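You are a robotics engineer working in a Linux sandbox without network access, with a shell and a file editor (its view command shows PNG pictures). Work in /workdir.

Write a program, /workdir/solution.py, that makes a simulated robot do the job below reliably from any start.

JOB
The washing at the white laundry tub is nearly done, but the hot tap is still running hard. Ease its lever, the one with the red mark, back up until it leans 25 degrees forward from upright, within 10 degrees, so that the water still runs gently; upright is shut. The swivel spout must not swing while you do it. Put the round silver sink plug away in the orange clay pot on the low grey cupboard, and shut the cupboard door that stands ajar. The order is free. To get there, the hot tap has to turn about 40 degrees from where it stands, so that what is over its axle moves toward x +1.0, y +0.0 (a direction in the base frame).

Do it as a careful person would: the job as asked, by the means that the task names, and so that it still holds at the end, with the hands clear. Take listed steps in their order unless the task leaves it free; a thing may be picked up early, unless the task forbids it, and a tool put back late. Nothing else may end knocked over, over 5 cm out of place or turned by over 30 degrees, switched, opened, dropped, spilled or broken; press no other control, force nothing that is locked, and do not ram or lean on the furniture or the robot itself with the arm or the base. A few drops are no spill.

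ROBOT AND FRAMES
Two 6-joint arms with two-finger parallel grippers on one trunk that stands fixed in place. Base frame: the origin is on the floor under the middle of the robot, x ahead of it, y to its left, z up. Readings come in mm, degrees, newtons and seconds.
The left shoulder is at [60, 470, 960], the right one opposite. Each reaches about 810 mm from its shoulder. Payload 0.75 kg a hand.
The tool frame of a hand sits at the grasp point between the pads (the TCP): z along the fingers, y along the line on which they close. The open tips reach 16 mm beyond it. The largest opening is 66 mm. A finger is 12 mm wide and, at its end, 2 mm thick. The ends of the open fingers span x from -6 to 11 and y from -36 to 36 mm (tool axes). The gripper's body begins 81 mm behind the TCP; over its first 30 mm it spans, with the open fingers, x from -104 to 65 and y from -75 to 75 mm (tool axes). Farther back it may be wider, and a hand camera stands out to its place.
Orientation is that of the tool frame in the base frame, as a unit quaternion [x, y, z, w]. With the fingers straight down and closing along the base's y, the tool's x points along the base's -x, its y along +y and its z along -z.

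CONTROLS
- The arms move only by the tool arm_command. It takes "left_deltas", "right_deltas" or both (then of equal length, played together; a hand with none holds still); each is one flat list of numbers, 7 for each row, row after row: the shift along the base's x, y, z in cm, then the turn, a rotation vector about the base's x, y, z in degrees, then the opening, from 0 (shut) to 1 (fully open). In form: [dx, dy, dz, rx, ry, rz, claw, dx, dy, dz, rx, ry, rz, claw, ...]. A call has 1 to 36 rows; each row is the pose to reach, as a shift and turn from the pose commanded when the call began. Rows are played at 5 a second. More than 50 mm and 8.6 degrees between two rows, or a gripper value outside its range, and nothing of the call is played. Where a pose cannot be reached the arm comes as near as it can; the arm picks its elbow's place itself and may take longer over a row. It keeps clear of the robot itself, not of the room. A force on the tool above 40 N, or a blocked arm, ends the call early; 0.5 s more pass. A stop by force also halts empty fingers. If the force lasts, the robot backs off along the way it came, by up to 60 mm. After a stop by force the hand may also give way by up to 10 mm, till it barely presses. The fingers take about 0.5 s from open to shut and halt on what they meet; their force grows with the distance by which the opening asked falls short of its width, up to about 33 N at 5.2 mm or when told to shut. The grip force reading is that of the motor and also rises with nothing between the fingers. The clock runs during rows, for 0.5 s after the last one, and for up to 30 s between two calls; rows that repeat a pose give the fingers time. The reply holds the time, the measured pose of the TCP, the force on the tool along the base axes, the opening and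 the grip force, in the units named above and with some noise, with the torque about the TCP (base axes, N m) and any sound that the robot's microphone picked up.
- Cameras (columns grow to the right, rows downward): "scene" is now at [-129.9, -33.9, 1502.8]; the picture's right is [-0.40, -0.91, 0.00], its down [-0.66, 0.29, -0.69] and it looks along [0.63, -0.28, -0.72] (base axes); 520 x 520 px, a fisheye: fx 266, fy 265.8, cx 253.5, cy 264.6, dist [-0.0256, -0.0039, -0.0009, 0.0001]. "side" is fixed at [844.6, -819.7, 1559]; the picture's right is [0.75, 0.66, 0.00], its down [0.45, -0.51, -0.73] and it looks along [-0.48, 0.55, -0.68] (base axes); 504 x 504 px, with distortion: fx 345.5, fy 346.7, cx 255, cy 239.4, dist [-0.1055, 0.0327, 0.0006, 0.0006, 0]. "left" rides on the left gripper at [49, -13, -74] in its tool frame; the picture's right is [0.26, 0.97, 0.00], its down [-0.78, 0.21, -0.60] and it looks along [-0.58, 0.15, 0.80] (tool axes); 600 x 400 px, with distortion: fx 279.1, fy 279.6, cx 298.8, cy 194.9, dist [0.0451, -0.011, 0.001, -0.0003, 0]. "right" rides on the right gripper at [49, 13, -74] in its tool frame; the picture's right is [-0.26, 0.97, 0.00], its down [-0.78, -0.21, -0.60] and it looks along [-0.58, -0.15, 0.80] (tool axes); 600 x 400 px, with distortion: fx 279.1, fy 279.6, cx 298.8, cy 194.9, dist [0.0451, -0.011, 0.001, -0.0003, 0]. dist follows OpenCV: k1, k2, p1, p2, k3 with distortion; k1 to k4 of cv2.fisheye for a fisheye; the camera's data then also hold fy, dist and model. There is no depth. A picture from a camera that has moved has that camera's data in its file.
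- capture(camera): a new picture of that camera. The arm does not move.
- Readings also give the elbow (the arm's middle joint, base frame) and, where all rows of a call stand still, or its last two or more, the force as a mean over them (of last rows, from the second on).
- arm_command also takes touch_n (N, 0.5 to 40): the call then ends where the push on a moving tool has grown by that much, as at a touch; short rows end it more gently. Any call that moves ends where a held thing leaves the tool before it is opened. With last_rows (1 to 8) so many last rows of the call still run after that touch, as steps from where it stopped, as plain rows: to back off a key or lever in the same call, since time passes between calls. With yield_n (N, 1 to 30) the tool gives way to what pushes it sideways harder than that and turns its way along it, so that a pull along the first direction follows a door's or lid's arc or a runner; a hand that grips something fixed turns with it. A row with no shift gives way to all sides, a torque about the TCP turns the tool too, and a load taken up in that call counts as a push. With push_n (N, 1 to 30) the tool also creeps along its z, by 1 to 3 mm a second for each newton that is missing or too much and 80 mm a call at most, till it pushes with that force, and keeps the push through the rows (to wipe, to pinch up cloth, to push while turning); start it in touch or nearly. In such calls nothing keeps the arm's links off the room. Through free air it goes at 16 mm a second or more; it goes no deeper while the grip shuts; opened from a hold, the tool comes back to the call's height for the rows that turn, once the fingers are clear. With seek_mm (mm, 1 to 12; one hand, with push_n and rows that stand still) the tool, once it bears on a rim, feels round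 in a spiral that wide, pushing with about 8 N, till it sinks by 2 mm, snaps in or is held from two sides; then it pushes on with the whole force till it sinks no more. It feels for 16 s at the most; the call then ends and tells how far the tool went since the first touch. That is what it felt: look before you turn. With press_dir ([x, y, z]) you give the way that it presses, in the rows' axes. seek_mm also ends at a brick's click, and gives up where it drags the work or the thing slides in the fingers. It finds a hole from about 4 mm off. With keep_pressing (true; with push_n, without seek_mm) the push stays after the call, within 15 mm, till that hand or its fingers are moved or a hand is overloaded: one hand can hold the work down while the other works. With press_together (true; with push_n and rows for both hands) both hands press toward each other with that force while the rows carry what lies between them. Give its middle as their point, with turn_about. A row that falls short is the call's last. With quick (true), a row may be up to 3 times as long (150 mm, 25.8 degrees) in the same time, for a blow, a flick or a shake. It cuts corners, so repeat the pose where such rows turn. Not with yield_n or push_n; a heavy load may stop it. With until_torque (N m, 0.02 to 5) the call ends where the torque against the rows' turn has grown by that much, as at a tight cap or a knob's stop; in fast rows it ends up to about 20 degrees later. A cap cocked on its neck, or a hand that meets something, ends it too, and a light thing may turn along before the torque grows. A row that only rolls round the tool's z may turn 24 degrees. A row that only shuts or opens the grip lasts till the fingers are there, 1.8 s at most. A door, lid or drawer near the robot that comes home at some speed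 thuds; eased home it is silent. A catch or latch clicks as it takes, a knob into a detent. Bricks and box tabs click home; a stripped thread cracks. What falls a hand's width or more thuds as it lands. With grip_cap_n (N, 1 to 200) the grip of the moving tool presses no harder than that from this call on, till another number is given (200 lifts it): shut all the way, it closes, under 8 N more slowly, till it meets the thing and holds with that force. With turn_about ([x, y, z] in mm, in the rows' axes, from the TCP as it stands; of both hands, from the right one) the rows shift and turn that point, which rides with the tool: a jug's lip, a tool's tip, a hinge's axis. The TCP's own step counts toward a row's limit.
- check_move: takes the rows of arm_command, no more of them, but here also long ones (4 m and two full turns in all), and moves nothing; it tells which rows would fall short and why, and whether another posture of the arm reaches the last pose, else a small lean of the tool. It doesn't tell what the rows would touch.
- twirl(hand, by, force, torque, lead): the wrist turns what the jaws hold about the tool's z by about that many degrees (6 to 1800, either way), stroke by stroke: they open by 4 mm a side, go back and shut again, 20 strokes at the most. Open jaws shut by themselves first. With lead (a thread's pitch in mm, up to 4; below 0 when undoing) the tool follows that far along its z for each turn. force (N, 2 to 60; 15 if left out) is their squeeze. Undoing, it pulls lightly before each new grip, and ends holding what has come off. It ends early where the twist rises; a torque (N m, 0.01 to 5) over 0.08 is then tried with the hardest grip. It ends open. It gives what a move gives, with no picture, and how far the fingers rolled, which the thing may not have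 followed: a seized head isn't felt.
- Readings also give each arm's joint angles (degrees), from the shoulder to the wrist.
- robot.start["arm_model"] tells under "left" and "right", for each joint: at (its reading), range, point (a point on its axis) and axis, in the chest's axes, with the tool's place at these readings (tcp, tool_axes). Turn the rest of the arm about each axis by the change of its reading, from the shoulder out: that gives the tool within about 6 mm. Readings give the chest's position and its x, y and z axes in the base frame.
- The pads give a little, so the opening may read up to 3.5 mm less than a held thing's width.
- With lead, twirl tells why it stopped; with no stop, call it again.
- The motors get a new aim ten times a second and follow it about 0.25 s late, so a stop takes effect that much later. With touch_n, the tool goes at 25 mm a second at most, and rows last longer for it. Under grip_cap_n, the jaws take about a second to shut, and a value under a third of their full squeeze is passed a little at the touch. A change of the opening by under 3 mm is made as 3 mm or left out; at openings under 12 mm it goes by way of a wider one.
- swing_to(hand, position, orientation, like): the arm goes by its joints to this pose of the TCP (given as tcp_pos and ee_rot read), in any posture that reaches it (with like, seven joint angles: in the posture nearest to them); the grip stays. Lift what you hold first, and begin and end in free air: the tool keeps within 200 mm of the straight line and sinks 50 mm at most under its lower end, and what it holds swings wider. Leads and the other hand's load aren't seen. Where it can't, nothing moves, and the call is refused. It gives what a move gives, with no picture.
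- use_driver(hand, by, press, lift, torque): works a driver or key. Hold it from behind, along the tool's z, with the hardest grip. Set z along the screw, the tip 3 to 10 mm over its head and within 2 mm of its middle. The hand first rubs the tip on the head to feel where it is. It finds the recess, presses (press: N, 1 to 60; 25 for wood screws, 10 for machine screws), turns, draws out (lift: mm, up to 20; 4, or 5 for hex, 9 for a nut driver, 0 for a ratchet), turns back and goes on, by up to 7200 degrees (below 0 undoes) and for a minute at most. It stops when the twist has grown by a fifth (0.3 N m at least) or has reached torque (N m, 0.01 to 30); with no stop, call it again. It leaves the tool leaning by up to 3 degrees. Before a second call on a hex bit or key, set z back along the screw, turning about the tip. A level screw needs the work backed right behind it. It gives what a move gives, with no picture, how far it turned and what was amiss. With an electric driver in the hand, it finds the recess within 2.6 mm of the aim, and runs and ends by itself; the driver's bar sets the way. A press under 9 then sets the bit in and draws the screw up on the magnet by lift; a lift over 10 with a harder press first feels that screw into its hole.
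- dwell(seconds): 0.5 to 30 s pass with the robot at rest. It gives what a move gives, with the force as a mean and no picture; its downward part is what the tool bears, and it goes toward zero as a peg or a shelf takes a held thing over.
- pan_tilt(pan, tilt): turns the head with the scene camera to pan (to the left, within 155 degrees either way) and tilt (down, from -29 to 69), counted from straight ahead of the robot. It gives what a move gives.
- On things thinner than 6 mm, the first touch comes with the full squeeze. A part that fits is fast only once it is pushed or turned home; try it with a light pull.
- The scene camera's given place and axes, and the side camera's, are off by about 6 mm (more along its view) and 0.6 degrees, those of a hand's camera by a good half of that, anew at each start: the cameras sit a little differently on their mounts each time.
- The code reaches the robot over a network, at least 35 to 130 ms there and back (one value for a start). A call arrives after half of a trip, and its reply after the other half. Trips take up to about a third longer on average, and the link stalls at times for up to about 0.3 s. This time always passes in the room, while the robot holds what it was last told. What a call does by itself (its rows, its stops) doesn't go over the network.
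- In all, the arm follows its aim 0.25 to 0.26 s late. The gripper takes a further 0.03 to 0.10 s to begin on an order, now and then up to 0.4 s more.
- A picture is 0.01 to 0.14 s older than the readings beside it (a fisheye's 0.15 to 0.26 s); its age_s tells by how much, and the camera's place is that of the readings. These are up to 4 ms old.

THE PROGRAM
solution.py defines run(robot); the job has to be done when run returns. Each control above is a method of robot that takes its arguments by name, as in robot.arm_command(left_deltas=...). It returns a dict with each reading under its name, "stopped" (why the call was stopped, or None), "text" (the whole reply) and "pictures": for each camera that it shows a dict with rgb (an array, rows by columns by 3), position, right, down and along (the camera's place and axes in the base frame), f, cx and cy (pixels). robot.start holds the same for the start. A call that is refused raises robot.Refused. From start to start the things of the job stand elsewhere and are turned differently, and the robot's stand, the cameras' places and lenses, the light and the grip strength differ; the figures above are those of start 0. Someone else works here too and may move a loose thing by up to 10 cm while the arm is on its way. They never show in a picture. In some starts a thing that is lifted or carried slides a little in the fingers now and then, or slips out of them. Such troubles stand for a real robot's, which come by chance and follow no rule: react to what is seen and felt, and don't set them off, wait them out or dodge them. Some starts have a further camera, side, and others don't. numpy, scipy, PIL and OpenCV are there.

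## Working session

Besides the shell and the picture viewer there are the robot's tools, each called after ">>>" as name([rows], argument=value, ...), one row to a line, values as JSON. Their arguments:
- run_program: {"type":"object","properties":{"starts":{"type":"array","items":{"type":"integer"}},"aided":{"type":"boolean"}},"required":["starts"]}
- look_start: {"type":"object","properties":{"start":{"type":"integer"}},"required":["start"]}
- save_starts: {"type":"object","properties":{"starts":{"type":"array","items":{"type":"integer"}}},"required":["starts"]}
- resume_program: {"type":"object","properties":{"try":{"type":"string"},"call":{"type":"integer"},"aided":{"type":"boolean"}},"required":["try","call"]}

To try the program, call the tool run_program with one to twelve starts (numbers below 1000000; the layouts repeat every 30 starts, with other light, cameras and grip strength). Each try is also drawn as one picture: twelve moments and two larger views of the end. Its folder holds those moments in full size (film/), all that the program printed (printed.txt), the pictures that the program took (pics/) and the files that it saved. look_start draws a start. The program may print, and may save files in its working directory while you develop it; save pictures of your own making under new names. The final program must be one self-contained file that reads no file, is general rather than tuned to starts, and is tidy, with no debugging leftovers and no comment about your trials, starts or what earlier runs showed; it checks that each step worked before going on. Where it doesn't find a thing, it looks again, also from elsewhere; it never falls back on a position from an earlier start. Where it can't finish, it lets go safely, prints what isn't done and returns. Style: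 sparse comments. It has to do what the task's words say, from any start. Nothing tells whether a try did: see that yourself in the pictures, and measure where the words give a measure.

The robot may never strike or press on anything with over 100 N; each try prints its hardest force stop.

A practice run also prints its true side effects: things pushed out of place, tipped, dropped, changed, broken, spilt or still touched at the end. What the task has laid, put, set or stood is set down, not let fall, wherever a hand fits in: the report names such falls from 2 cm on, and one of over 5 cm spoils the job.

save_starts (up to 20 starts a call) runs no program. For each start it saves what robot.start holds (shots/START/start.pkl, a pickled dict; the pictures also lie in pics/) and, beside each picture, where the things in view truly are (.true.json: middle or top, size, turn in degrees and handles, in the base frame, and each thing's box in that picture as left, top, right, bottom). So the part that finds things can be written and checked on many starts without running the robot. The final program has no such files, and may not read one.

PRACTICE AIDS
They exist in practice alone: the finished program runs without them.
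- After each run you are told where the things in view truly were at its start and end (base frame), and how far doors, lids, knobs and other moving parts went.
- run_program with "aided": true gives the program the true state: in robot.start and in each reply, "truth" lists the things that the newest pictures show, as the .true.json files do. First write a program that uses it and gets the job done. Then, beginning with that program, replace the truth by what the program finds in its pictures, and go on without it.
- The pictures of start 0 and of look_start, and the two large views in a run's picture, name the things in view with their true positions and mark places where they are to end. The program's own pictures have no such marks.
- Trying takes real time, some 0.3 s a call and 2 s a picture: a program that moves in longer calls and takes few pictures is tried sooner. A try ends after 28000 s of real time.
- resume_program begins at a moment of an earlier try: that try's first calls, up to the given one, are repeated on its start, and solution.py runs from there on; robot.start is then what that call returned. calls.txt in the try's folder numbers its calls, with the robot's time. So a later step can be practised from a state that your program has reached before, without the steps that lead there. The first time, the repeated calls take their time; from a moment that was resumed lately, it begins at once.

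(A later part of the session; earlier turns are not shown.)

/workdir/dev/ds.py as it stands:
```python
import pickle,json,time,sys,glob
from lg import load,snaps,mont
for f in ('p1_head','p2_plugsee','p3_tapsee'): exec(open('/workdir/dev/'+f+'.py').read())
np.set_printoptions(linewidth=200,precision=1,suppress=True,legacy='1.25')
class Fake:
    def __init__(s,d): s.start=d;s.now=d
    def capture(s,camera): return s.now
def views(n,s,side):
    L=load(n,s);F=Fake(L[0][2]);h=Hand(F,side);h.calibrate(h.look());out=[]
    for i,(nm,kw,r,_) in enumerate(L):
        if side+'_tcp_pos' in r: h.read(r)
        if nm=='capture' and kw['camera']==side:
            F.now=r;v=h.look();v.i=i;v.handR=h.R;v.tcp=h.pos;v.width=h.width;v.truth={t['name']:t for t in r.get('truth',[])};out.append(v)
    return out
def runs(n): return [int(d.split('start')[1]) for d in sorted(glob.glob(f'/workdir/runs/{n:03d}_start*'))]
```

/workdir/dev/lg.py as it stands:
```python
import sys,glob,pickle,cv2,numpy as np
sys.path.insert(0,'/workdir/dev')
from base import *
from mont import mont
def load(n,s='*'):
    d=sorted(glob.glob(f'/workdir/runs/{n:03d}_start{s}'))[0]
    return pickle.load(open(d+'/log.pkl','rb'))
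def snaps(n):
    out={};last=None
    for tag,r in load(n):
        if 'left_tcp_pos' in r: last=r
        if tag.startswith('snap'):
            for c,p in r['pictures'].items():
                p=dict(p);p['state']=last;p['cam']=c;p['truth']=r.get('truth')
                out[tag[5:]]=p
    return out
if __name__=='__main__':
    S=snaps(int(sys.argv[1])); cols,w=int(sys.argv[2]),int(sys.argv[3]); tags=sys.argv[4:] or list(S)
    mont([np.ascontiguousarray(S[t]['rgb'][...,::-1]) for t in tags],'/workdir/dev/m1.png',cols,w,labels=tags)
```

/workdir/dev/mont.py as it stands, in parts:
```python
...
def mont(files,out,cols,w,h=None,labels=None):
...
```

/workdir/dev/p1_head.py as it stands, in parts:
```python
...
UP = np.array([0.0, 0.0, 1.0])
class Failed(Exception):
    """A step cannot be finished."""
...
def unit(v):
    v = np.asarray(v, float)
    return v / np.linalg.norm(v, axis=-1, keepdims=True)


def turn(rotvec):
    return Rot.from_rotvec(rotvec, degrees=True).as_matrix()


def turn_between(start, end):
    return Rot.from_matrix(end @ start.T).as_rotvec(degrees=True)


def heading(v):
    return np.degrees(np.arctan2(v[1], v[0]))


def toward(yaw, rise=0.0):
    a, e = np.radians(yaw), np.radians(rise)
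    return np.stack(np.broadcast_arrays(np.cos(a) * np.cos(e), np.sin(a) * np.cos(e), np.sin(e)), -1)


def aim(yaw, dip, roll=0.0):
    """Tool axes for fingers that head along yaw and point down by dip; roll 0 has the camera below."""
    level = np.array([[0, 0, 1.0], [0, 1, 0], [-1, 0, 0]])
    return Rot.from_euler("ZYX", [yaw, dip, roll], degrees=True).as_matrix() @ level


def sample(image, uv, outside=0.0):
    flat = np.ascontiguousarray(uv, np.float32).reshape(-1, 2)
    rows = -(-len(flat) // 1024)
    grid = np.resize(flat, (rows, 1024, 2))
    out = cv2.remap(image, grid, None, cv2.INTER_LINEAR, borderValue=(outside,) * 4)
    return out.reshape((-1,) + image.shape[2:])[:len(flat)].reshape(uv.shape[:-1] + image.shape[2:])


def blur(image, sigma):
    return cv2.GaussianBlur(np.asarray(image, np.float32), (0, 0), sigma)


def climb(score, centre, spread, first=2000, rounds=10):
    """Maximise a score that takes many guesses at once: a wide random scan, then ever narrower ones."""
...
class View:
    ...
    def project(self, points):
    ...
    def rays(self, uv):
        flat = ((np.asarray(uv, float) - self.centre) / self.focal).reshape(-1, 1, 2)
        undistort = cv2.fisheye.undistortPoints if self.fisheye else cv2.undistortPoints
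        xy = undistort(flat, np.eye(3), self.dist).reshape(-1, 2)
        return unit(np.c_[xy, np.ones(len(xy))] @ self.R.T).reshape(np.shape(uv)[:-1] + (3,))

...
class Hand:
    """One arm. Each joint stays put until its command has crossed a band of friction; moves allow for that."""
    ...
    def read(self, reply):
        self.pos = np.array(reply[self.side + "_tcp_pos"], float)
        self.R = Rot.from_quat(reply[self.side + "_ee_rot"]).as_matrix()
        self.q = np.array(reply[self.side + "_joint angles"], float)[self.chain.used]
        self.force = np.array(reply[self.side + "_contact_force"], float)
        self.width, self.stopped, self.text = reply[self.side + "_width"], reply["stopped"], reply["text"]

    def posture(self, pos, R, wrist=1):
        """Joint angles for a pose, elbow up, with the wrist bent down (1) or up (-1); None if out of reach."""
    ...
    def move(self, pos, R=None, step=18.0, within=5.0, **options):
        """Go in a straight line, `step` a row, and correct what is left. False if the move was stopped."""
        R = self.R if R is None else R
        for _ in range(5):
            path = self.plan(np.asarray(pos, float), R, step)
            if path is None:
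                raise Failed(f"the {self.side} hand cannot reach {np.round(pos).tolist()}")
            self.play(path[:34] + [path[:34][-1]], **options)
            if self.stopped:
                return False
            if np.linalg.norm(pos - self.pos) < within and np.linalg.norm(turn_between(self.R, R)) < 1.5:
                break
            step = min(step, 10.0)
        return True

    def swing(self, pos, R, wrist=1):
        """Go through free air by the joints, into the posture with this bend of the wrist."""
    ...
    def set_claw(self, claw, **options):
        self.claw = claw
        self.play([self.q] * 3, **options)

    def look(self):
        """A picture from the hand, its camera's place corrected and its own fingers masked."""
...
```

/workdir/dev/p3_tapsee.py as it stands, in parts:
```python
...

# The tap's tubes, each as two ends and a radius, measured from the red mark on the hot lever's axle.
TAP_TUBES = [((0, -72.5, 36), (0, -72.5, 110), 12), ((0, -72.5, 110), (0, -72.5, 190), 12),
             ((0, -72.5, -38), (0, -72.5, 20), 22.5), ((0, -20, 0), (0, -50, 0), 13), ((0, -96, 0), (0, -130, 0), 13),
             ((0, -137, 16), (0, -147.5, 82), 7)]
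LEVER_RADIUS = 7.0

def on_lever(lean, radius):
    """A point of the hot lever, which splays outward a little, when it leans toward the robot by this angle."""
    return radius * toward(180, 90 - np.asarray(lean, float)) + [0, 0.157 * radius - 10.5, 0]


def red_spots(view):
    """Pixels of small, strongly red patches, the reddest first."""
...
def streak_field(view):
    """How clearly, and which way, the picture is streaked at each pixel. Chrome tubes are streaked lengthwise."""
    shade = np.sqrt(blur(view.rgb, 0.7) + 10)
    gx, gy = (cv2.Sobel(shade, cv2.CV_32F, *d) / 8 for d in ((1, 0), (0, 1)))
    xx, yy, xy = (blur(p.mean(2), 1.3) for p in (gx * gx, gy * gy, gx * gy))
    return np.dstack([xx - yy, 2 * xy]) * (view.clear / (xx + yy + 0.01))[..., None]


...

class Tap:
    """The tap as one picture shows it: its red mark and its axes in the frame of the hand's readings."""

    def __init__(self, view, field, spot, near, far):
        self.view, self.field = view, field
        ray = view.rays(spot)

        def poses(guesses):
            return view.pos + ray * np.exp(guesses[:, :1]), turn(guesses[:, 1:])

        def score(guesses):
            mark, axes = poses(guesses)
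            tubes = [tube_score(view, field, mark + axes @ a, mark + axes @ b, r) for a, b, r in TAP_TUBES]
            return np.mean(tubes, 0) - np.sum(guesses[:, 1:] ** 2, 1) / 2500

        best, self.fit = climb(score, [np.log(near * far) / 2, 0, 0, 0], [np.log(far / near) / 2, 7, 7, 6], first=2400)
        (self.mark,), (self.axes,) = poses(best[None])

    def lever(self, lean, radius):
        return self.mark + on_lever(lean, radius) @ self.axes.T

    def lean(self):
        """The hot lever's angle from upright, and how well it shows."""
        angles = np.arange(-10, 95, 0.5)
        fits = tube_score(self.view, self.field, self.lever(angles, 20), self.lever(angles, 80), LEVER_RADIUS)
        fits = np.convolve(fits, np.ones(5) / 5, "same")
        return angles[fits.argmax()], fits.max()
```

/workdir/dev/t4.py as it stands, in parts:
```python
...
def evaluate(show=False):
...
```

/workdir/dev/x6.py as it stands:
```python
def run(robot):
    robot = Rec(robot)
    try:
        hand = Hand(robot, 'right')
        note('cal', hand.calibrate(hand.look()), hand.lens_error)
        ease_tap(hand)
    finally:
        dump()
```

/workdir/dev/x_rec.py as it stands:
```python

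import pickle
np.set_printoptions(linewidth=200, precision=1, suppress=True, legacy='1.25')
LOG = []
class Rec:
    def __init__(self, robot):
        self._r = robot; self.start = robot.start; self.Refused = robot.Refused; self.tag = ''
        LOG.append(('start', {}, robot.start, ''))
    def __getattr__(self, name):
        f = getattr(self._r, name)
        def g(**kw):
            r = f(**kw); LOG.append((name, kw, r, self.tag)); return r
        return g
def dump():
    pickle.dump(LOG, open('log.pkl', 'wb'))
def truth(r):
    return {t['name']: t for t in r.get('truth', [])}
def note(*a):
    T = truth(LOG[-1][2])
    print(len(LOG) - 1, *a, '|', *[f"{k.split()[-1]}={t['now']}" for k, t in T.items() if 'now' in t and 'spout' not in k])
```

View /workdir/dev/m1.png

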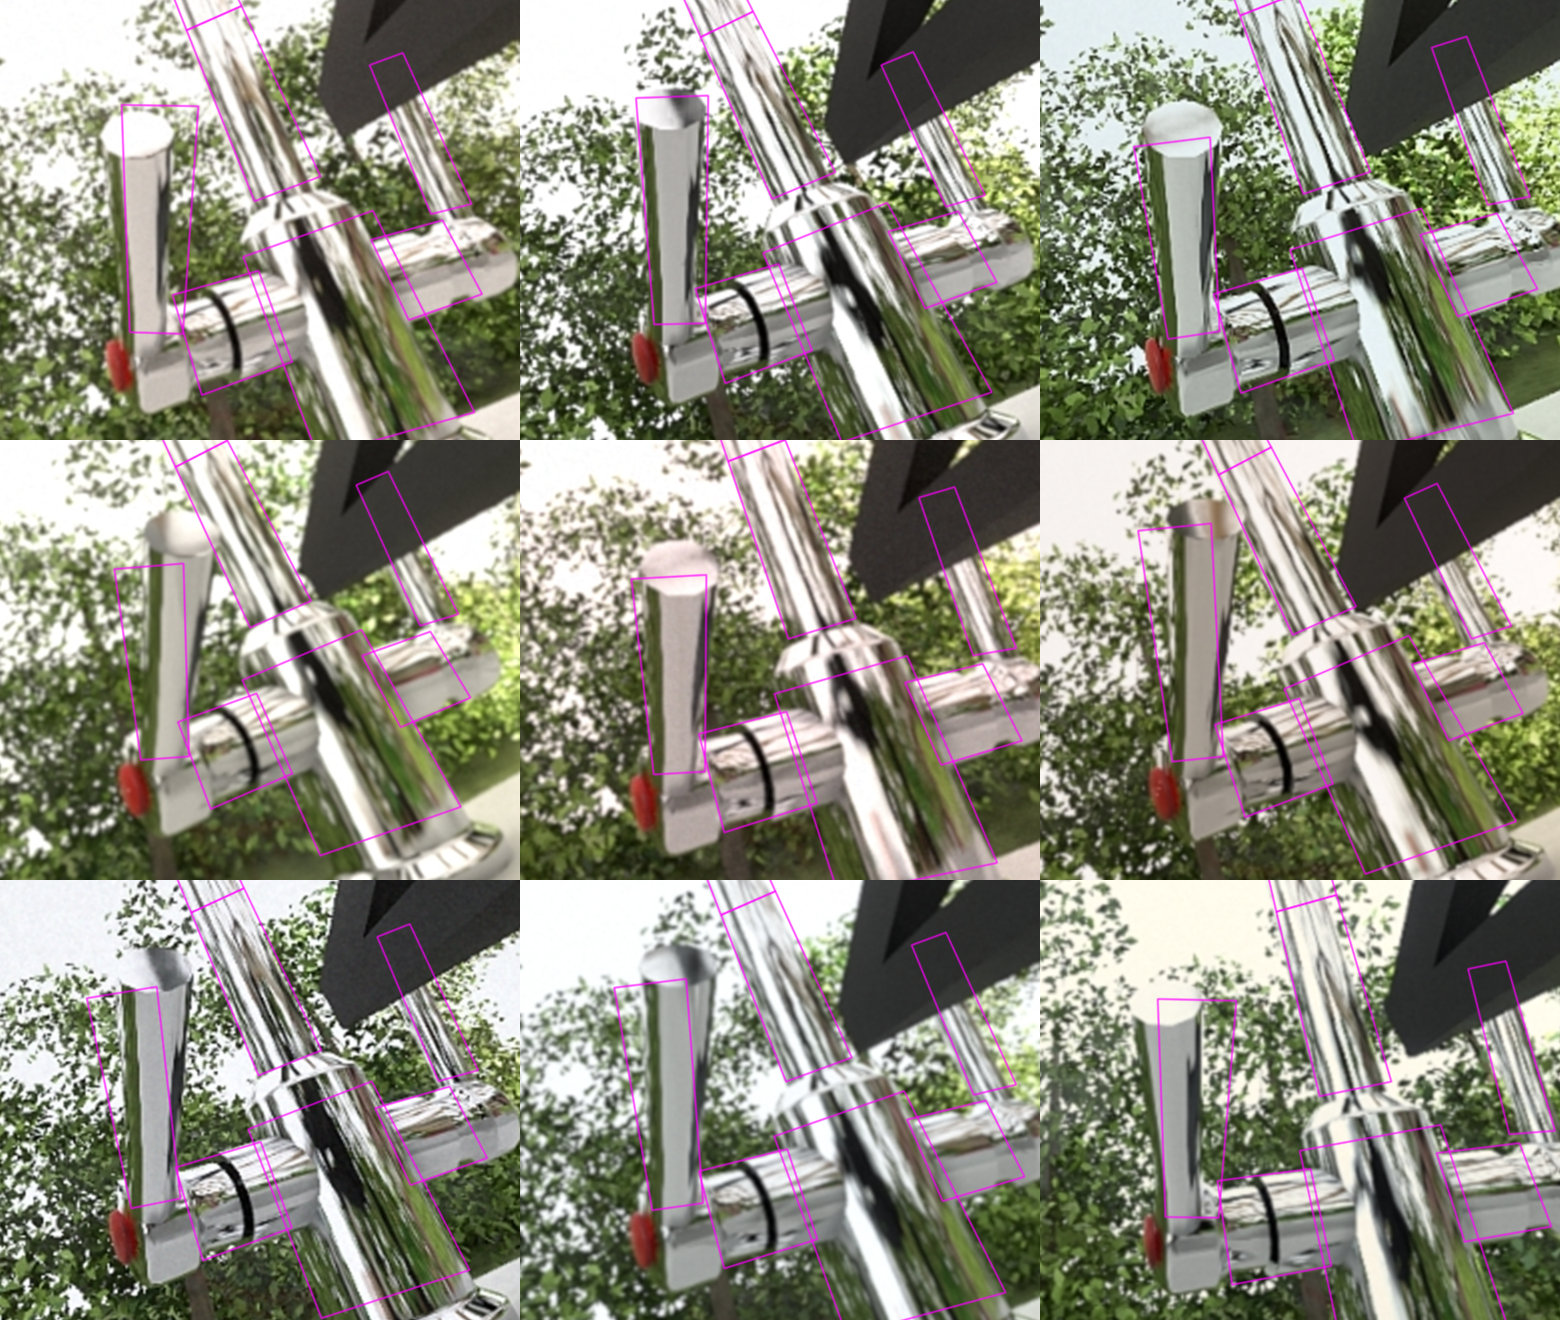

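```bash
cd /workdir/dev; cat > t5.py <<'E'
exec(open('t4.py').read().split("if __name__")[0])
OPT=dict(n=5,out=4.5,lever=1,ring=1,pw=3,body=1,prior=2500)
def tube_score(view, field, start, end, radius):
    side = unit(np.cross(end - start, start - view.pos))
    pixel = np.linalg.norm((start + end) / 2 - view.pos, axis=-1, keepdims=True) / view.focal[0]
    n=OPT['n']
    offsets = np.hstack([(radius - pixel) * np.linspace(-1, 1, n), (radius + OPT['out'] * pixel) * [-1, 1]])
    along = start[:, None] + (end - start)[:, None] * np.linspace(0, 1, OPT.get('m',9))[:, None]
    uv = view.project(along[:, :, None] + side[:, None, None] * offsets[:, None, :, None])
    u, v = np.moveaxis(unit(np.gradient(uv, axis=1) + 1e-9), -1, 0)
    match = np.clip(np.sum(sample(field, uv) * np.stack([v * v - u * u, -2 * u * v], -1), -1), 0, 1) ** OPT['pw']
    return match.mean(1) @ np.r_[.25,np.ones(n-2)*.5/(n-2),.25,-.25,-.25]
RING=np.array([0,-31.5,0])+13*toward(180,np.linspace(-60,60,13))
class Tap(Tap):
    def __init__(self, view, field, spot, near, far):
        self.view, self.field = view, field
        ray = view.rays(spot);shade=np.log(blur(view.rgb.max(2),.8)+20)
        lean=view.truth['hot tap']['now']
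        front=heading(view.handR[:,2])>-17
        tubes=TAP_TUBES+([(on_lever(lean,20),on_lever(lean,76),LEVER_RADIUS)] if front else [])
        W=np.array([1,1,OPT['body'],1,1,1,OPT['lever']])[:len(tubes)]/6
        def poses(guesses):
            return view.pos + ray * np.exp(guesses[:, :1]), turn(guesses[:, 1:])
        def score(guesses):
            mark, axes = poses(guesses)
            T = [tube_score(view, field, mark + axes @ a, mark + axes @ b, r) for a, b, r in tubes]
            a,b,c=(sample(shade,view.project(mark[:,None]+(RING+[0,d,0])@axes.transpose(0,2,1))) for d in (-3,0,3))
            ring=np.tanh(np.minimum(a,c)-b).mean(1)
            return W@T +OPT['ring']*ring/6- np.sum(guesses[:, 1:] ** 2, 1) / OPT['prior']
        best, self.fit = climb(score, [np.log(near * far) / 2, 0, 0, 0], [np.log(far / near) / 2, 7, 7, 6], first=2400)
        (self.mark,), (self.axes,) = poses(best[None])
if __name__=='__main__':
  base=dict(OPT)
  for ch in eval(sys.argv[1]):
    OPT.clear();OPT.update(base);OPT.update(ch);print(ch);ims=evaluate(len(sys.argv)>2)
  mont(ims[:9],'m1.png',3,520)
E
(python3 t5.py "[dict(ring=0),dict(),dict(ring=2,lever=2)]" > o1.txt &  python3 t5.py "[dict(n=9,m=13),dict(body=0),dict(n=9,m=13,out=3,pw=6)]" > o2.txt; wait); cat o1.txt o2.txt
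```

```text
{'ring': 0}
bias [-1.3  2.3 -0.3 -1.4] rms [3.7 3.8 3.9 3.6] lean [0.8 2. ] [1.9 1.7]
{}
bias [-0.5  0.4 -0.1  0.2] rms [1.5 0.9 1.  0.8] lean [1.  2.6] [1.4 1.4]
{'ring': 2, 'lever': 2}
bias [-0.1  0.2  0.2  0.2] rms [1.  0.6 0.8 0.8] lean [1.  2.7] [1.5 1.1]
{'n': 9, 'm': 13}
bias [-0.1 -0.1  0.3 -0.3] rms [1.4 0.8 0.9 1.2] lean [1.1 2. ] [1.7 2.5]
{'body': 0}
bias [-0.1  0.3  0.1  0.1] rms [1.3 0.8 0.8 0.9] lean [1.5 3.2] [1.7 1.8]
{'n': 9, 'm': 13, 'out': 3, 'pw': 6}
bias [-0.3  0.1  0.4 -0.3] rms [1.4 0.7 0.7 0.8] lean [1.1 1.1] [1.6 2.5]
```

```bash
cd /workdir/dev; python3 t5.py "[dict(ring=2,lever=2)]" 1
```

```text
{'ring': 2, 'lever': 2}
(7, 1) [836.7 836.  836.  836.1] [0.78, 0.78, 0.76, 0.75, 0.42, 0.46] [ 0.1 -2.8 -1.  -0.8] [837.4 838. ] [0. 3.]
(7, 5) [838.4 839.9 840.5 839.9] [0.85, 0.83, 0.79, 0.79, 0.38, 0.52] [-0.2 -1.6 -1.3  0.8] [852.  849.7] [1.5 3.4]
(7, 8) [834.  835.  833.4 833.8] [0.86, 0.86, 0.79, 0.75, 0.44, 0.47] [-4.  -3.6 -1.3 -3.7] [830.8 832.8] [1.5 4. ]
(8, 0) [836.3 837.2 838.4 836.5] [0.77, 0.66, 0.66, 0.59, 0.39, 0.46] [-3.4 -1.9 -2.8 -3.9] [848.  846.7] [1.5 3.7]
(8, 11) [831.3 831.2 831.  831.1] [0.81, 0.78, 0.77, 0.72, 0.47, 0.47] [-5.4 -4.4 -2.1 -4.5] [829.7 830.3] [0.5 1. ]
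(8, 13) [842.3 842.2 843.1 843.7] [0.83, 0.75, 0.73, 0.68, 0.41, 0.49] [-2.1 -0.5  0.1 -0.8] [857.6 853. ] [0.  1.5]
(8, 2) [843.  842.9 843.9 843.3] [0.85, 0.79, 0.77, 0.74, 0.47, 0.52] [-2.  -1.2 -0.5  1.1] [854.9 853.8] [0.5 1.5]
(8, 3) [846.1 846.2 848.3 848. ] [0.79, 0.79, 0.77, 0.75, 0.43, 0.48] [-0.1 -0.5  0.8  1.8] [859.6 856.7] [0.  4.2]
(8, 4) [836.2 837.6 836.5 838.9] [0.8, 0.8, 0.77, 0.75, 0.49, 0.56] [-2.5 -1.9 -0.4 -1.4] [830.8 831.9] [5.  3.1]
(8, 7) [842.2 843.3 841.3 842.3] [0.84, 0.76, 0.77, 0.75, 0.46, 0.47] [-1.4 -1.4 -1.1 -0.8] [851.  847.6] [1.  1.8]
(8, 9) [834.5 832.6 831.5 830.8] [0.77, 0.66, 0.67, 0.67, 0.43, 0.47] [-4.2 -0.4 -1.5  1.4] [825.6 826.4] [-1.   2.8]
bias [-0.1  0.2  0.2  0.2] rms [1.  0.6 0.8 0.8] lean [1.  2.7] [1.5 1.1]
```

View /workdir/dev/m1.png

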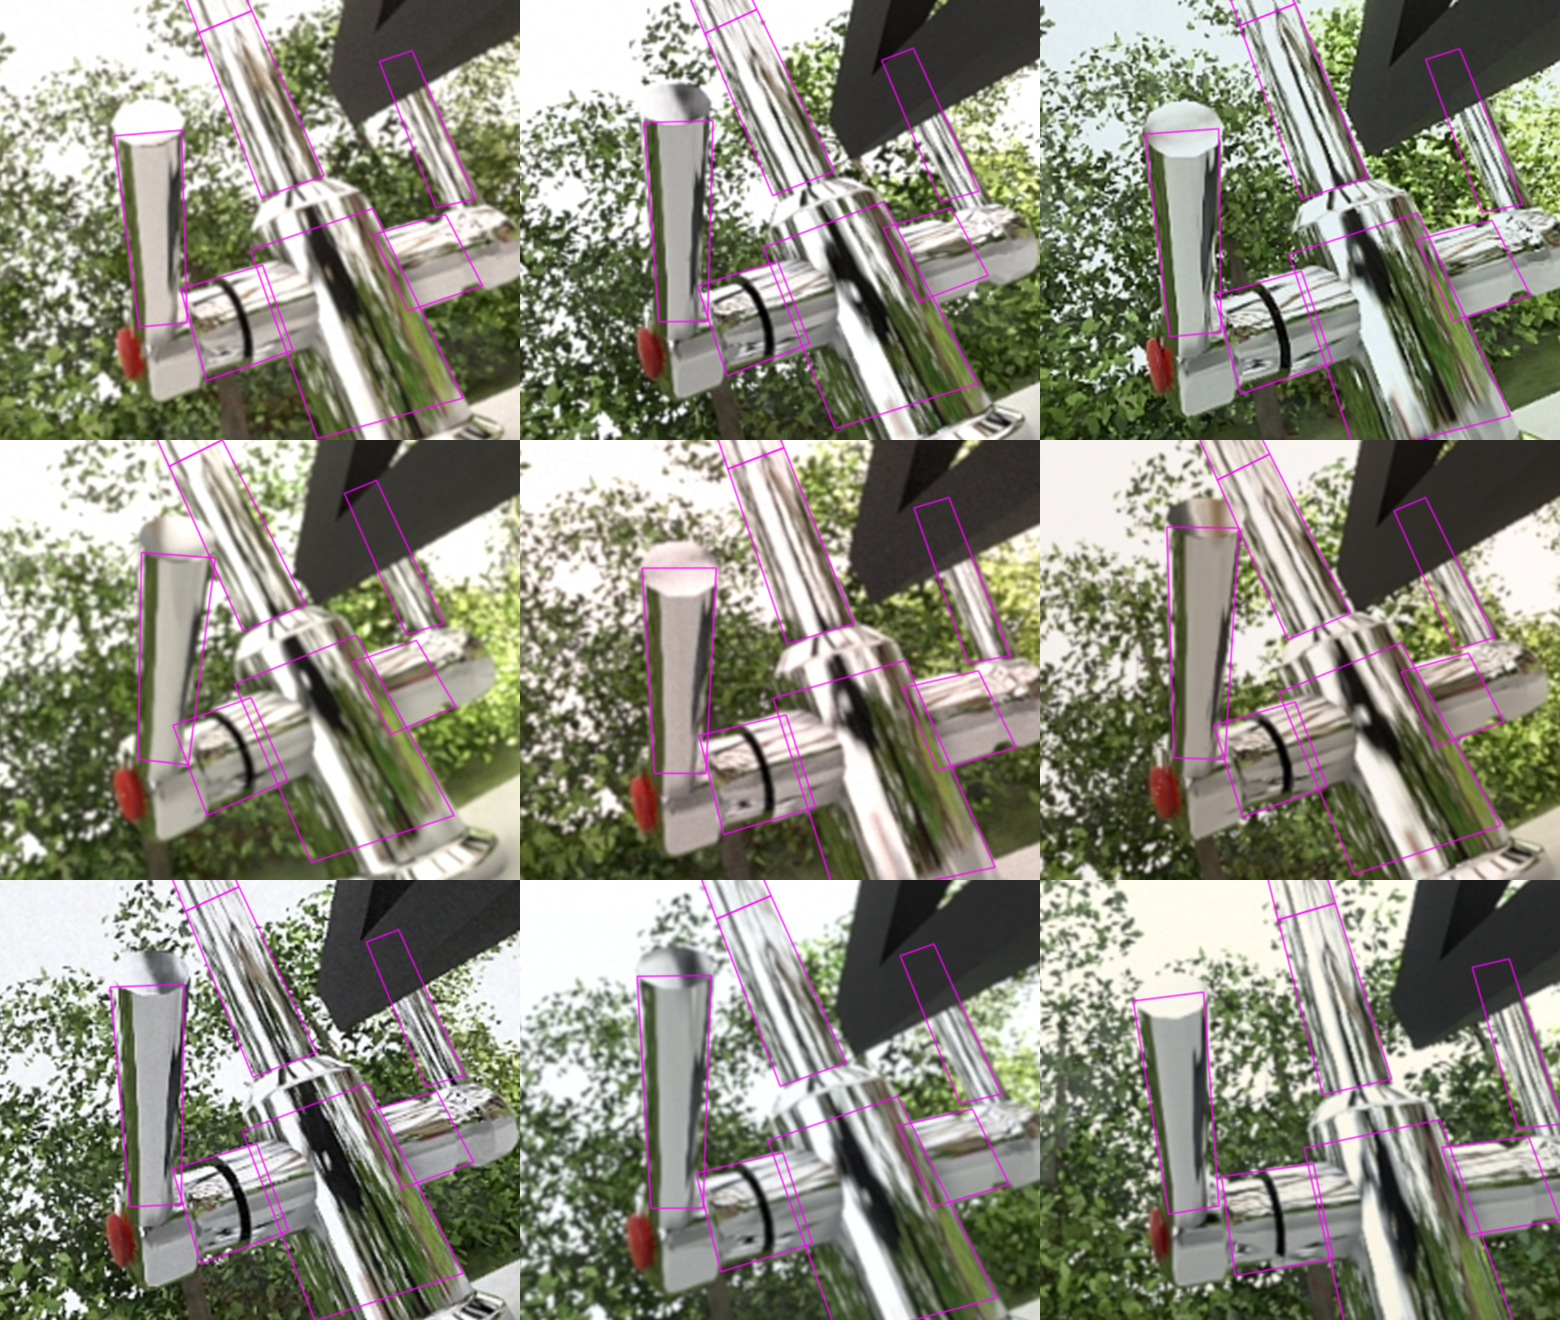

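```bash
cd /workdir/dev; python3 - <<'E'
s=open('p3_tapsee.py').read()
i=s.index('class Tap:')
s=s[:i]+'''class Tap:
    """The tap as one picture shows it: its red mark and its axes in the frame of the hand's readings."""

    def __init__(self, view, spot, near, far, lean=None):
        self.view, self.field = view, streak_field(view)
        ray, shade = view.rays(spot), np.log(blur(view.rgb.max(2), 0.8) + 20)
        tubes = TAP_TUBES + ([] if lean is None else 2 * [(on_lever(lean, 20), on_lever(lean, 76), LEVER_RADIUS)])

        def poses(guesses):
            return view.pos + ray * np.exp(guesses[:, :1]), turn(guesses[:, 1:])

        def score(guesses):
            mark, axes = poses(guesses)
            streaks = sum(tube_score(view, self.field, mark + axes @ a, mark + axes @ b, r) for a, b, r in tubes)
            left, ring, right = (sample(shade, view.project(mark[:, None] + (TAP_RING + [0, y, 0]) @ axes.swapaxes(1, 2)))
                                 for y in (3, 0, -3))
            dark = np.tanh(np.minimum(left, right) - ring).mean(1)
            return (streaks + 2 * dark) / 6 - np.sum(guesses[:, 1:] ** 2, 1) / 2500

        best, self.fit = climb(score, [np.log(near * far) / 2, 0, 0, 0], [np.log(far / near) / 2, 10, 7, 7], first=4000)
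        (self.mark,), (self.axes,) = poses(best[None])

'''+s[s.index('    def lever(self'):]
s=s.replace('''# The tap's tubes, each as two ends and a radius, measured from the red mark on the hot lever's axle.''','''# The tap's tubes (two ends and a radius) and its black ring, measured from the red mark on the hot lever's axle.''')
s=s.replace("LEVER_RADIUS = 7.0","TAP_RING = 13 * toward(180, np.linspace(-60, 60, 13)) + [0, -31.5, 0]\nLEVER_RADIUS = 7.0")
open('p3_tapsee.py','w').write(s)
E
cat > k1.py <<'E'
exec(open('ds.py').read())
d=pickle.load(open('/workdir/shots/0/start.pkl','rb'));h=Hand(Fake(d),'right')
PINCH = np.array([2.5, 0, 7.0])
for name,f in (('lin',lambda l:8-.5*(l-25)),('quad',lambda l:-10+20*((65-l)/40)**2),('q2',lambda l:-12+18*((65-l)/40)**1.6)):
  for m in ([834,-457,910],[850,-357,910]):
    Q=[]
    for l in (65,55,45,35,25,15):
        R=aim(-13,f(l));Q.append(h.posture(m+on_lever(l,62)-R@PINCH,R,-1))
    Q=np.array(Q);print(name,m,'q2',Q[:,1],'q3',Q[:,2],'q4',Q[:,3],'q5',Q[:,4])
E
python3 k1.py
```

```text
lin [834, -457, 910] q2 [56.6 53.7 51.7 50.8 51.  52.7] q3 [70.2 70.1 68.3 64.8 59.4 51.8] q4 [24.3 27.9 33.4 42.5 58.8 87.6] q5 [-52.  -44.7 -36.9 -29.2 -22.2 -18.4]
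lin [850, -357, 910] q2 [63.8 61.1 59.6 59.5 61.2 67. ] q3 [54.7 54.6 52.2 47.4 39.3 23.7] q4 [ 39.2  45.2  54.   67.3  87.4 115.1] q5 [-49.5 -43.4 -37.2 -31.7 -28.4 -30.6]
quad [834, -457, 910] q2 [55.5 54.6 53.  51.3 50.7 53.7] q3 [71.  69.7 68.  65.  58.6 44.5] q4 [ 25.3  26.8  30.6  39.6  65.9 128.3] q5 [-49.9 -46.7 -40.4 -31.1 -20.6 -22.2]Traceback (most recent call last):
  File "/workdir/dev/k1.py", line 9, in <module>
    Q=np.array(Q);print(name,m,'q2',Q[:,1],'q3',Q[:,2],'q4',Q[:,3],'q5',Q[:,4])
ValueError: setting an array element with a sequence. The requested array has an inhomogeneous shape after 1 dimensions. The detected shape was (6,) + inhomogeneous part.
```

```bash
cd /workdir/dev; cat > k1.py <<'E'
exec(open('ds.py').read())
d=pickle.load(open('/workdir/shots/0/start.pkl','rb'));h=Hand(Fake(d),'right')
PINCH = np.array([2.5, 0, 7.0])
for d0,d1,p,hd in ((-18,2,1,-13),(-16,3,1.5,-13),(-16,3,1.5,-9),(-20,0,1.5,-11),(-14,4,2,-11)):
  for m in ([834,-457,910],[850,-357,910]):
    Q=[]
    for l in (65,55,45,35,30,25):
        R=aim(hd,d0+(d1-d0)*((65-l)/40)**p);Q.append(h.posture(m+on_lever(l,62)-R@PINCH,R,-1))
    Q=np.array(Q);print(d0,d1,p,hd,m,'q2',Q[:,1],'q3',Q[:,2],'q4',Q[[0,-1],3],'q5',Q[[0,-1],4])
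E
python3 k1.py
```

```text
-18 2 1 -13 [834, -457, 910] q2 [60.3 56.9 54.5 53.  52.6 52.6] q3 [67.1 68.1 67.4 65.  63.1 60.8] q4 [21.6 43.8] q5 [-58.2 -28.3]
-18 2 1 -13 [850, -357, 910] q2 [67.8 64.5 62.4 61.5 61.6 62.2] q3 [50.8 52.  50.9 47.6 45.  41.5] q4 [34.7 70.2] q5 [-54.4 -30.7]
-16 3 1.5 -13 [834, -457, 910] q2 [59.  57.3 55.1 53.3 52.6 52.3] q3 [68.2 67.8 67.  64.9 63.1 60.7] q4 [22.4 45.7] q5 [-56.2 -27.2]
-16 3 1.5 -13 [850, -357, 910] q2 [66.4 64.9 63.1 61.8 61.6 62. ] q3 [52.3 51.6 50.5 47.5 45.  41.3] q4 [36.1 72.7] q5 [-52.8 -30.2]
-16 3 1.5 -9 [834, -457, 910] q2 [58.3 56.6 54.4 52.4 51.7 51.4] q3 [69.8 69.4 68.7 66.6 64.9 62.5] q4 [16.1 34.5] q5 [-55.6 -24.7]
-16 3 1.5 -9 [850, -357, 910] q2 [64.9 63.3 61.4 60.  59.7 59.8] q3 [55.5 54.9 53.9 51.2 48.9 45.6] q4 [29.8 64.2] q5 [-51.8 -26.2]
-20 0 1.5 -11 [834, -457, 910] q2 [61.3 59.3 56.7 54.4 53.4 52.8] q3 [66.6 66.6 66.6 65.3 64.  62. ] q4 [17.9 35.2] q5 [-59.8 -29.4]
-20 0 1.5 -11 [850, -357, 910] q2 [68.5 66.7 64.3 62.4 61.8 61.7] q3 [50.8 50.8 50.6 48.8 46.9 44.1] q4 [30.5 61.2] q5 [-55.5 -30.2]
-14 4 2 -11 [834, -457, 910] q2 [57.4 56.5 54.8 52.9 52.1 51.5] q3 [70.1 69.  67.8 65.8 64.1 61.5] q4 [20.1 42.4] q5 [-53.8 -24.7]
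-14 4 2 -11 [850, -357, 910] q2 [64.3 63.6 62.3 60.9 60.5 60.6] q3 [55.3 53.8 52.2 49.5 47.1 43.4] q4 [34.4 71.4] q5 [-50.6 -27.6]
```

```bash
cd /workdir; cat > dev/p5_tap.py <<'E'
# ---------------------------------------------------------------- the tap

LEAN_WANTED = 25.0
GRIP_RADIUS, GRIP_YAW = 63.0, -11.0
PINCH = np.array([2.5, 0, 6.0])


def see_tap(hand, expected=None, lean=None):
    """The tap in a new picture from the hand, or None."""
    view = hand.look()
    spots, near, far = list(red_spots(view)), 200, 800
    if expected is not None:
        distance = np.linalg.norm(expected - view.pos)
        spots = [s for s in spots if np.linalg.norm(view.pos + view.rays(s) * distance - expected) < 60]
        near, far = 0.8 * distance, 1.25 * distance
    taps = [Tap(view, spot, near, far, lean) for spot in spots]
    note('see_tap', [(round(t.fit, 2), str(t.mark), str(turn_between(np.eye(3), t.axes)), str(np.round(t.lean(), 2))) for t in taps])  #DEV
    return max((tap for tap in taps if tap.fit > 0.25), key=lambda tap: tap.fit, default=None)


def search_tap(hand):
    for offset, yaw in (((340, 240, 70), -15), ((340, 300, 110), -28), ((340, 80, 110), -15), ((320, 250, 70), 15)):
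        hand.swing(hand.chain.shoulder + offset, aim(yaw, 30), wrist=-1)
        tap = see_tap(hand)
        if tap:
            return tap
    raise Failed("the tap with the red mark is not to be seen")


def read_lean(hand, tap):
    """Look at the lever from the side of its mark: the tap as seen from there, and the lever's lean."""
    for bearing, rise, distance in ((32, 10, 290), (26, 16, 270), (36, 14, 330)):
        R = aim(2 - bearing, 13 + rise)
        hand.move(tap.mark + distance * toward(180 - bearing, rise) - R @ hand.lens, R, step=25, within=12)
        seen = see_tap(hand, tap.mark)
        if seen:
            tap, (lean, fit) = seen, seen.lean()
            if fit > 0.2:
                return tap, lean
    raise Failed("the hot lever's angle cannot be seen")


def turn_lever(hand, tap, lean):
    """Pinch the lever, carry it along its arc to the wanted lean, let go and draw back."""
    back = -toward(GRIP_YAW)
    for gap in (110, 40):
        R = tap.axes @ aim(GRIP_YAW, 7)
        hand.move(tap.lever(lean, GRIP_RADIUS) + gap * back - 5 * UP - R @ PINCH, R)
        tap = see_tap(hand, tap.mark, lean) or tap

    def pitched(done):
        # The wrist rises as the lever does: a shoulder that slid forward would add its friction to the force reading.
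        return tap.axes @ aim(GRIP_YAW, 18 * done**2 - 14)

    def bearing():
        arm = hand.pos + hand.R @ PINCH - tap.mark
        return np.degrees(np.arctan2(-arm[0], arm[2]))

    hand.move(tap.lever(lean, GRIP_RADIUS) - pitched(0) @ PINCH, pitched(0), step=8, within=3)
    hand.set_claw(0.0, grip_cap_n=25)
    note('grip', hand.width, hand.pos, hand.q, hand.force); hand.look()  #DEV
    offset, now = lean - bearing(), lean
    for _ in range(8):
        if abs(LEAN_WANTED - now) < 2 or hand.width < 6:
            break
        goal = now + np.clip(LEAN_WANTED - now, -10, 10)
        R = pitched((goal - lean) / (LEAN_WANTED - lean))
        shift = on_lever(goal, GRIP_RADIUS) - on_lever(now, GRIP_RADIUS)
        hand.move(hand.pos + shift + (hand.R - R) @ PINCH, R, step=3, within=np.inf)
        now = bearing() + offset
        note('turn', round(now, 1), hand.pos + hand.R @ PINCH - tap.lever(now, GRIP_RADIUS), hand.width, hand.force, hand.q, hand.stopped or '')  #DEV
    hand.set_claw(1.0)
    hand.move(hand.pos + 90 * back, within=12)
    return tap


def ease_tap(hand):
    tap, lean = read_lean(hand, search_tap(hand))
    for _ in range(4):
        tap, lean = read_lean(hand, turn_lever(hand, tap, lean))
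        if abs(lean - LEAN_WANTED) < 5:
            return
    raise Failed(f"the hot lever leans by {lean:.0f} degrees")


E
python3 - <<'E'
s=open('/workdir/dev/p1_head.py').read()
s=s.replace("np.linalg.norm(turn_between(self.R, R)) < 1.5:","np.linalg.norm(turn_between(self.R, R)) < within / 2:")
open('/workdir/dev/p1_head.py','w').write(s)
s=open('/workdir/dev/x_rec.py').read()
s=s[:s.index('def note')]+'''def note(*a):
    T = truth(LOG[-1][2])
    with open('notes.txt', 'a') as f:
        print(len(LOG) - 1, *a, '|', *[f"{k.split()[-1]}={t['now']}" for k, t in T.items() if k in ('hot tap', 'right low cupboard door')], file=f)
'''
open('/workdir/dev/x_rec.py','w').write(s)
E
cat dev/p1_head.py dev/p3_tapsee.py dev/p5_tap.py dev/x_rec.py dev/x6.py > solution.py
```

```text
(no output)
```

>>> run_program(starts=[7,11,13,0], aided=true)

```text
start 7: the program ran to its end; ended at 32 s after 21 calls; force stops 0; side effects: none; picture: runs/009_start7/film.png
truly, at the start (base frame, mm): hot tap middle [815.0, -417.0, 919.0], turned to 65.0 degrees (shut 0.0, open 85.0); plug middle [630.0, 192.0, 813.0], turned -126.0 degrees; clay pot middle [595.0, 60.0, 858.0], turned 180.0 degrees; right low cupboard door middle [391.0, 46.0, 441.0], turned to 25.0 degrees (shut 0.0, open 108.0); tap spout middle [756.0, -480.0, 1130.0], turned to 0.0 degrees (shut 0.0, open 60.0)
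truly, at the end (base frame, mm): hot tap middle [827.0, -417.0, 930.0], turned to 20.2 degrees (shut 0.0, open 85.0); plug middle [630.0, 192.0, 813.0], turned -126.0 degrees; clay pot middle [595.0, 60.0, 858.0], turned 180.0 degrees; right low cupboard door middle [391.0, 46.0, 441.0], turned to 25.0 degrees (shut 0.0, open 108.0); tap spout middle [756.0, -480.0, 1130.0], turned to -0.0 degrees (shut 0.0, open 60.0); cold tap middle [834.0, -544.0, 931.0], turned to 0.0 degrees (shut 0.0, open 85.0); sponge middle [595.0, -50.0, 816.0]
truly, parts that move: hot tap turns from 0 (shut) to 85 (open) degrees: 65 at the start, 20.2 to 65 on the way, 20.2 at the end; right low cupboard door turns from 0 (shut) to 108 (open) degrees: 25 at the start, 25 to 25 on the way, 25 at the end; tap spout turns from 0 (shut) to 60 (open) degrees: 0 at the start, 0 to 0 on the way, -0 at the end; cold tap turns from 0 (shut) to 85 (open) degrees: 0 at the start, 0 to 0 on the way, 0 at the end

start 11: the program ran to its end; ended at 30 s after 20 calls; force stops 0; side effects: none; picture: runs/009_start11/film.png
truly, at the start (base frame, mm): hot tap middle [815.0, -366.0, 919.0], turned to 65.0 degrees (shut 0.0, open 85.0); plug middle [520.0, 193.0, 813.0], turned 167.0 degrees; clay pot middle [570.0, 74.0, 858.0], turned -180.0 degrees; right low cupboard door middle [391.0, 96.0, 441.0], turned to 25.0 degrees (shut 0.0, open 108.0); tap spout middle [756.0, -430.0, 1130.0], turned to 0.0 degrees (shut 0.0, open 60.0); sponge middle [570.0, -36.0, 816.0]
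truly, at the end (base frame, mm): hot tap middle [825.0, -366.0, 929.0], turned to 24.7 degrees (shut 0.0, open 85.0); plug middle [520.0, 193.0, 813.0], turned 167.0 degrees; clay pot middle [570.0, 74.0, 858.0], turned -180.0 degrees; right low cupboard door middle [391.0, 96.0, 441.0], turned to 25.0 degrees (shut 0.0, open 108.0); tap spout middle [756.0, -430.0, 1130.0], turned to 0.0 degrees (shut 0.0, open 60.0); sponge middle [570.0, -36.0, 816.0]; cold tap middle [834.0, -494.0, 931.0], turned to 0.0 degrees (shut 0.0, open 85.0)
truly, parts that move: hot tap turns from 0 (shut) to 85 (open) degrees: 65 at the start, 24.7 to 65.3 on the way, 24.7 at the end; right low cupboard door turns from 0 (shut) to 108 (open) degrees: 25 at the start, 25 to 25 on the way, 25 at the end; tap spout turns from 0 (shut) to 60 (open) degrees: 0 at the start, 0 to 0 on the way, 0 at the end; cold tap turns from 0 (shut) to 85 (open) degrees: 0 at the start, 0 to 0 on the way, 0 at the end

start 13: the program ran to its end; ended at 32 s after 21 calls; force stops 0; side effects: none; picture: runs/009_start13/film.png
truly, at the start (base frame, mm): hot tap middle [815.0, -416.0, 919.0], turned to 65.0 degrees (shut 0.0, open 85.0); plug middle [525.0, 200.0, 813.0], turned 47.0 degrees; clay pot middle [531.0, 60.0, 858.0], turned -180.0 degrees; right low cupboard door middle [391.0, 46.0, 441.0], turned to 25.0 degrees (shut 0.0, open 108.0); tap spout middle [756.0, -480.0, 1130.0], turned to 0.0 degrees (shut 0.0, open 60.0); sponge middle [531.0, -50.0, 816.0]
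truly, at the end (base frame, mm): hot tap middle [827.0, -416.0, 929.0], turned to 21.2 degrees (shut 0.0, open 85.0); plug middle [525.0, 200.0, 813.0], turned 47.0 degrees; clay pot middle [531.0, 60.0, 858.0], turned -180.0 degrees; right low cupboard door middle [391.0, 46.0, 441.0], turned to 25.0 degrees (shut 0.0, open 108.0); tap spout middle [756.0, -480.0, 1130.0], turned to 0.0 degrees (shut 0.0, open 60.0); cold tap middle [834.0, -544.0, 931.0], turned to 0.0 degrees (shut 0.0, open 85.0); sponge middle [531.0, -50.0, 816.0]
truly, parts that move: hot tap turns from 0 (shut) to 85 (open) degrees: 65 at the start, 21.2 to 65.1 on the way, 21.2 at the end; right low cupboard door turns from 0 (shut) to 108 (open) degrees: 25 at the start, 25 to 25 on the way, 25 at the end; tap spout turns from 0 (shut) to 60 (open) degrees: 0 at the start, 0 to 0 on the way, 0 at the end; cold tap turns from 0 (shut) to 85 (open) degrees: 0 at the start, 0 to 0 on the way, 0 at the end

start 0: the program ran to its end; ended at 34 s after 23 calls; force stops 0; side effects: none; picture: runs/009_start0/film.png
truly, at the start (base frame, mm): hot tap middle [815.0, -417.0, 919.0], turned to 65.0 degrees (shut 0.0, open 85.0); plug middle [646.0, 213.0, 813.0], turned -54.0 degrees; clay pot middle [614.0, 60.0, 858.0], turned 180.0 degrees; right low cupboard door middle [391.0, 46.0, 441.0], turned to 25.0 degrees (shut 0.0, open 108.0); tap spout middle [756.0, -480.0, 1130.0], turned to 0.0 degrees (shut 0.0, open 60.0)
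truly, at the end (base frame, mm): hot tap middle [825.0, -417.0, 929.0], turned to 24.7 degrees (shut 0.0, open 85.0); plug middle [646.0, 213.0, 813.0], turned -54.0 degrees; clay pot middle [614.0, 60.0, 858.0], turned 180.0 degrees; right low cupboard door middle [391.0, 46.0, 441.0], turned to 25.0 degrees (shut 0.0, open 108.0); tap spout middle [756.0, -480.0, 1130.0], turned to 0.0 degrees (shut 0.0, open 60.0); sponge middle [614.0, -50.0, 816.0]; cold tap middle [834.0, -544.0, 931.0], turned to 0.0 degrees (shut 0.0, open 85.0)
truly, parts that move: hot tap turns from 0 (shut) to 85 (open) degrees: 65 at the start, 24.7 to 65 on the way, 24.7 at the end; right low cupboard door turns from 0 (shut) to 108 (open) degrees: 25 at the start, 25 to 25 on the way, 25 at the end; tap spout turns from 0 (shut) to 60 (open) degrees: 0 at the start, 0 to 0 on the way, 0 at the end; cold tap turns from 0 (shut) to 85 (open) degrees: 0 at the start, 0 to 0 on the way, 0 at the end
```

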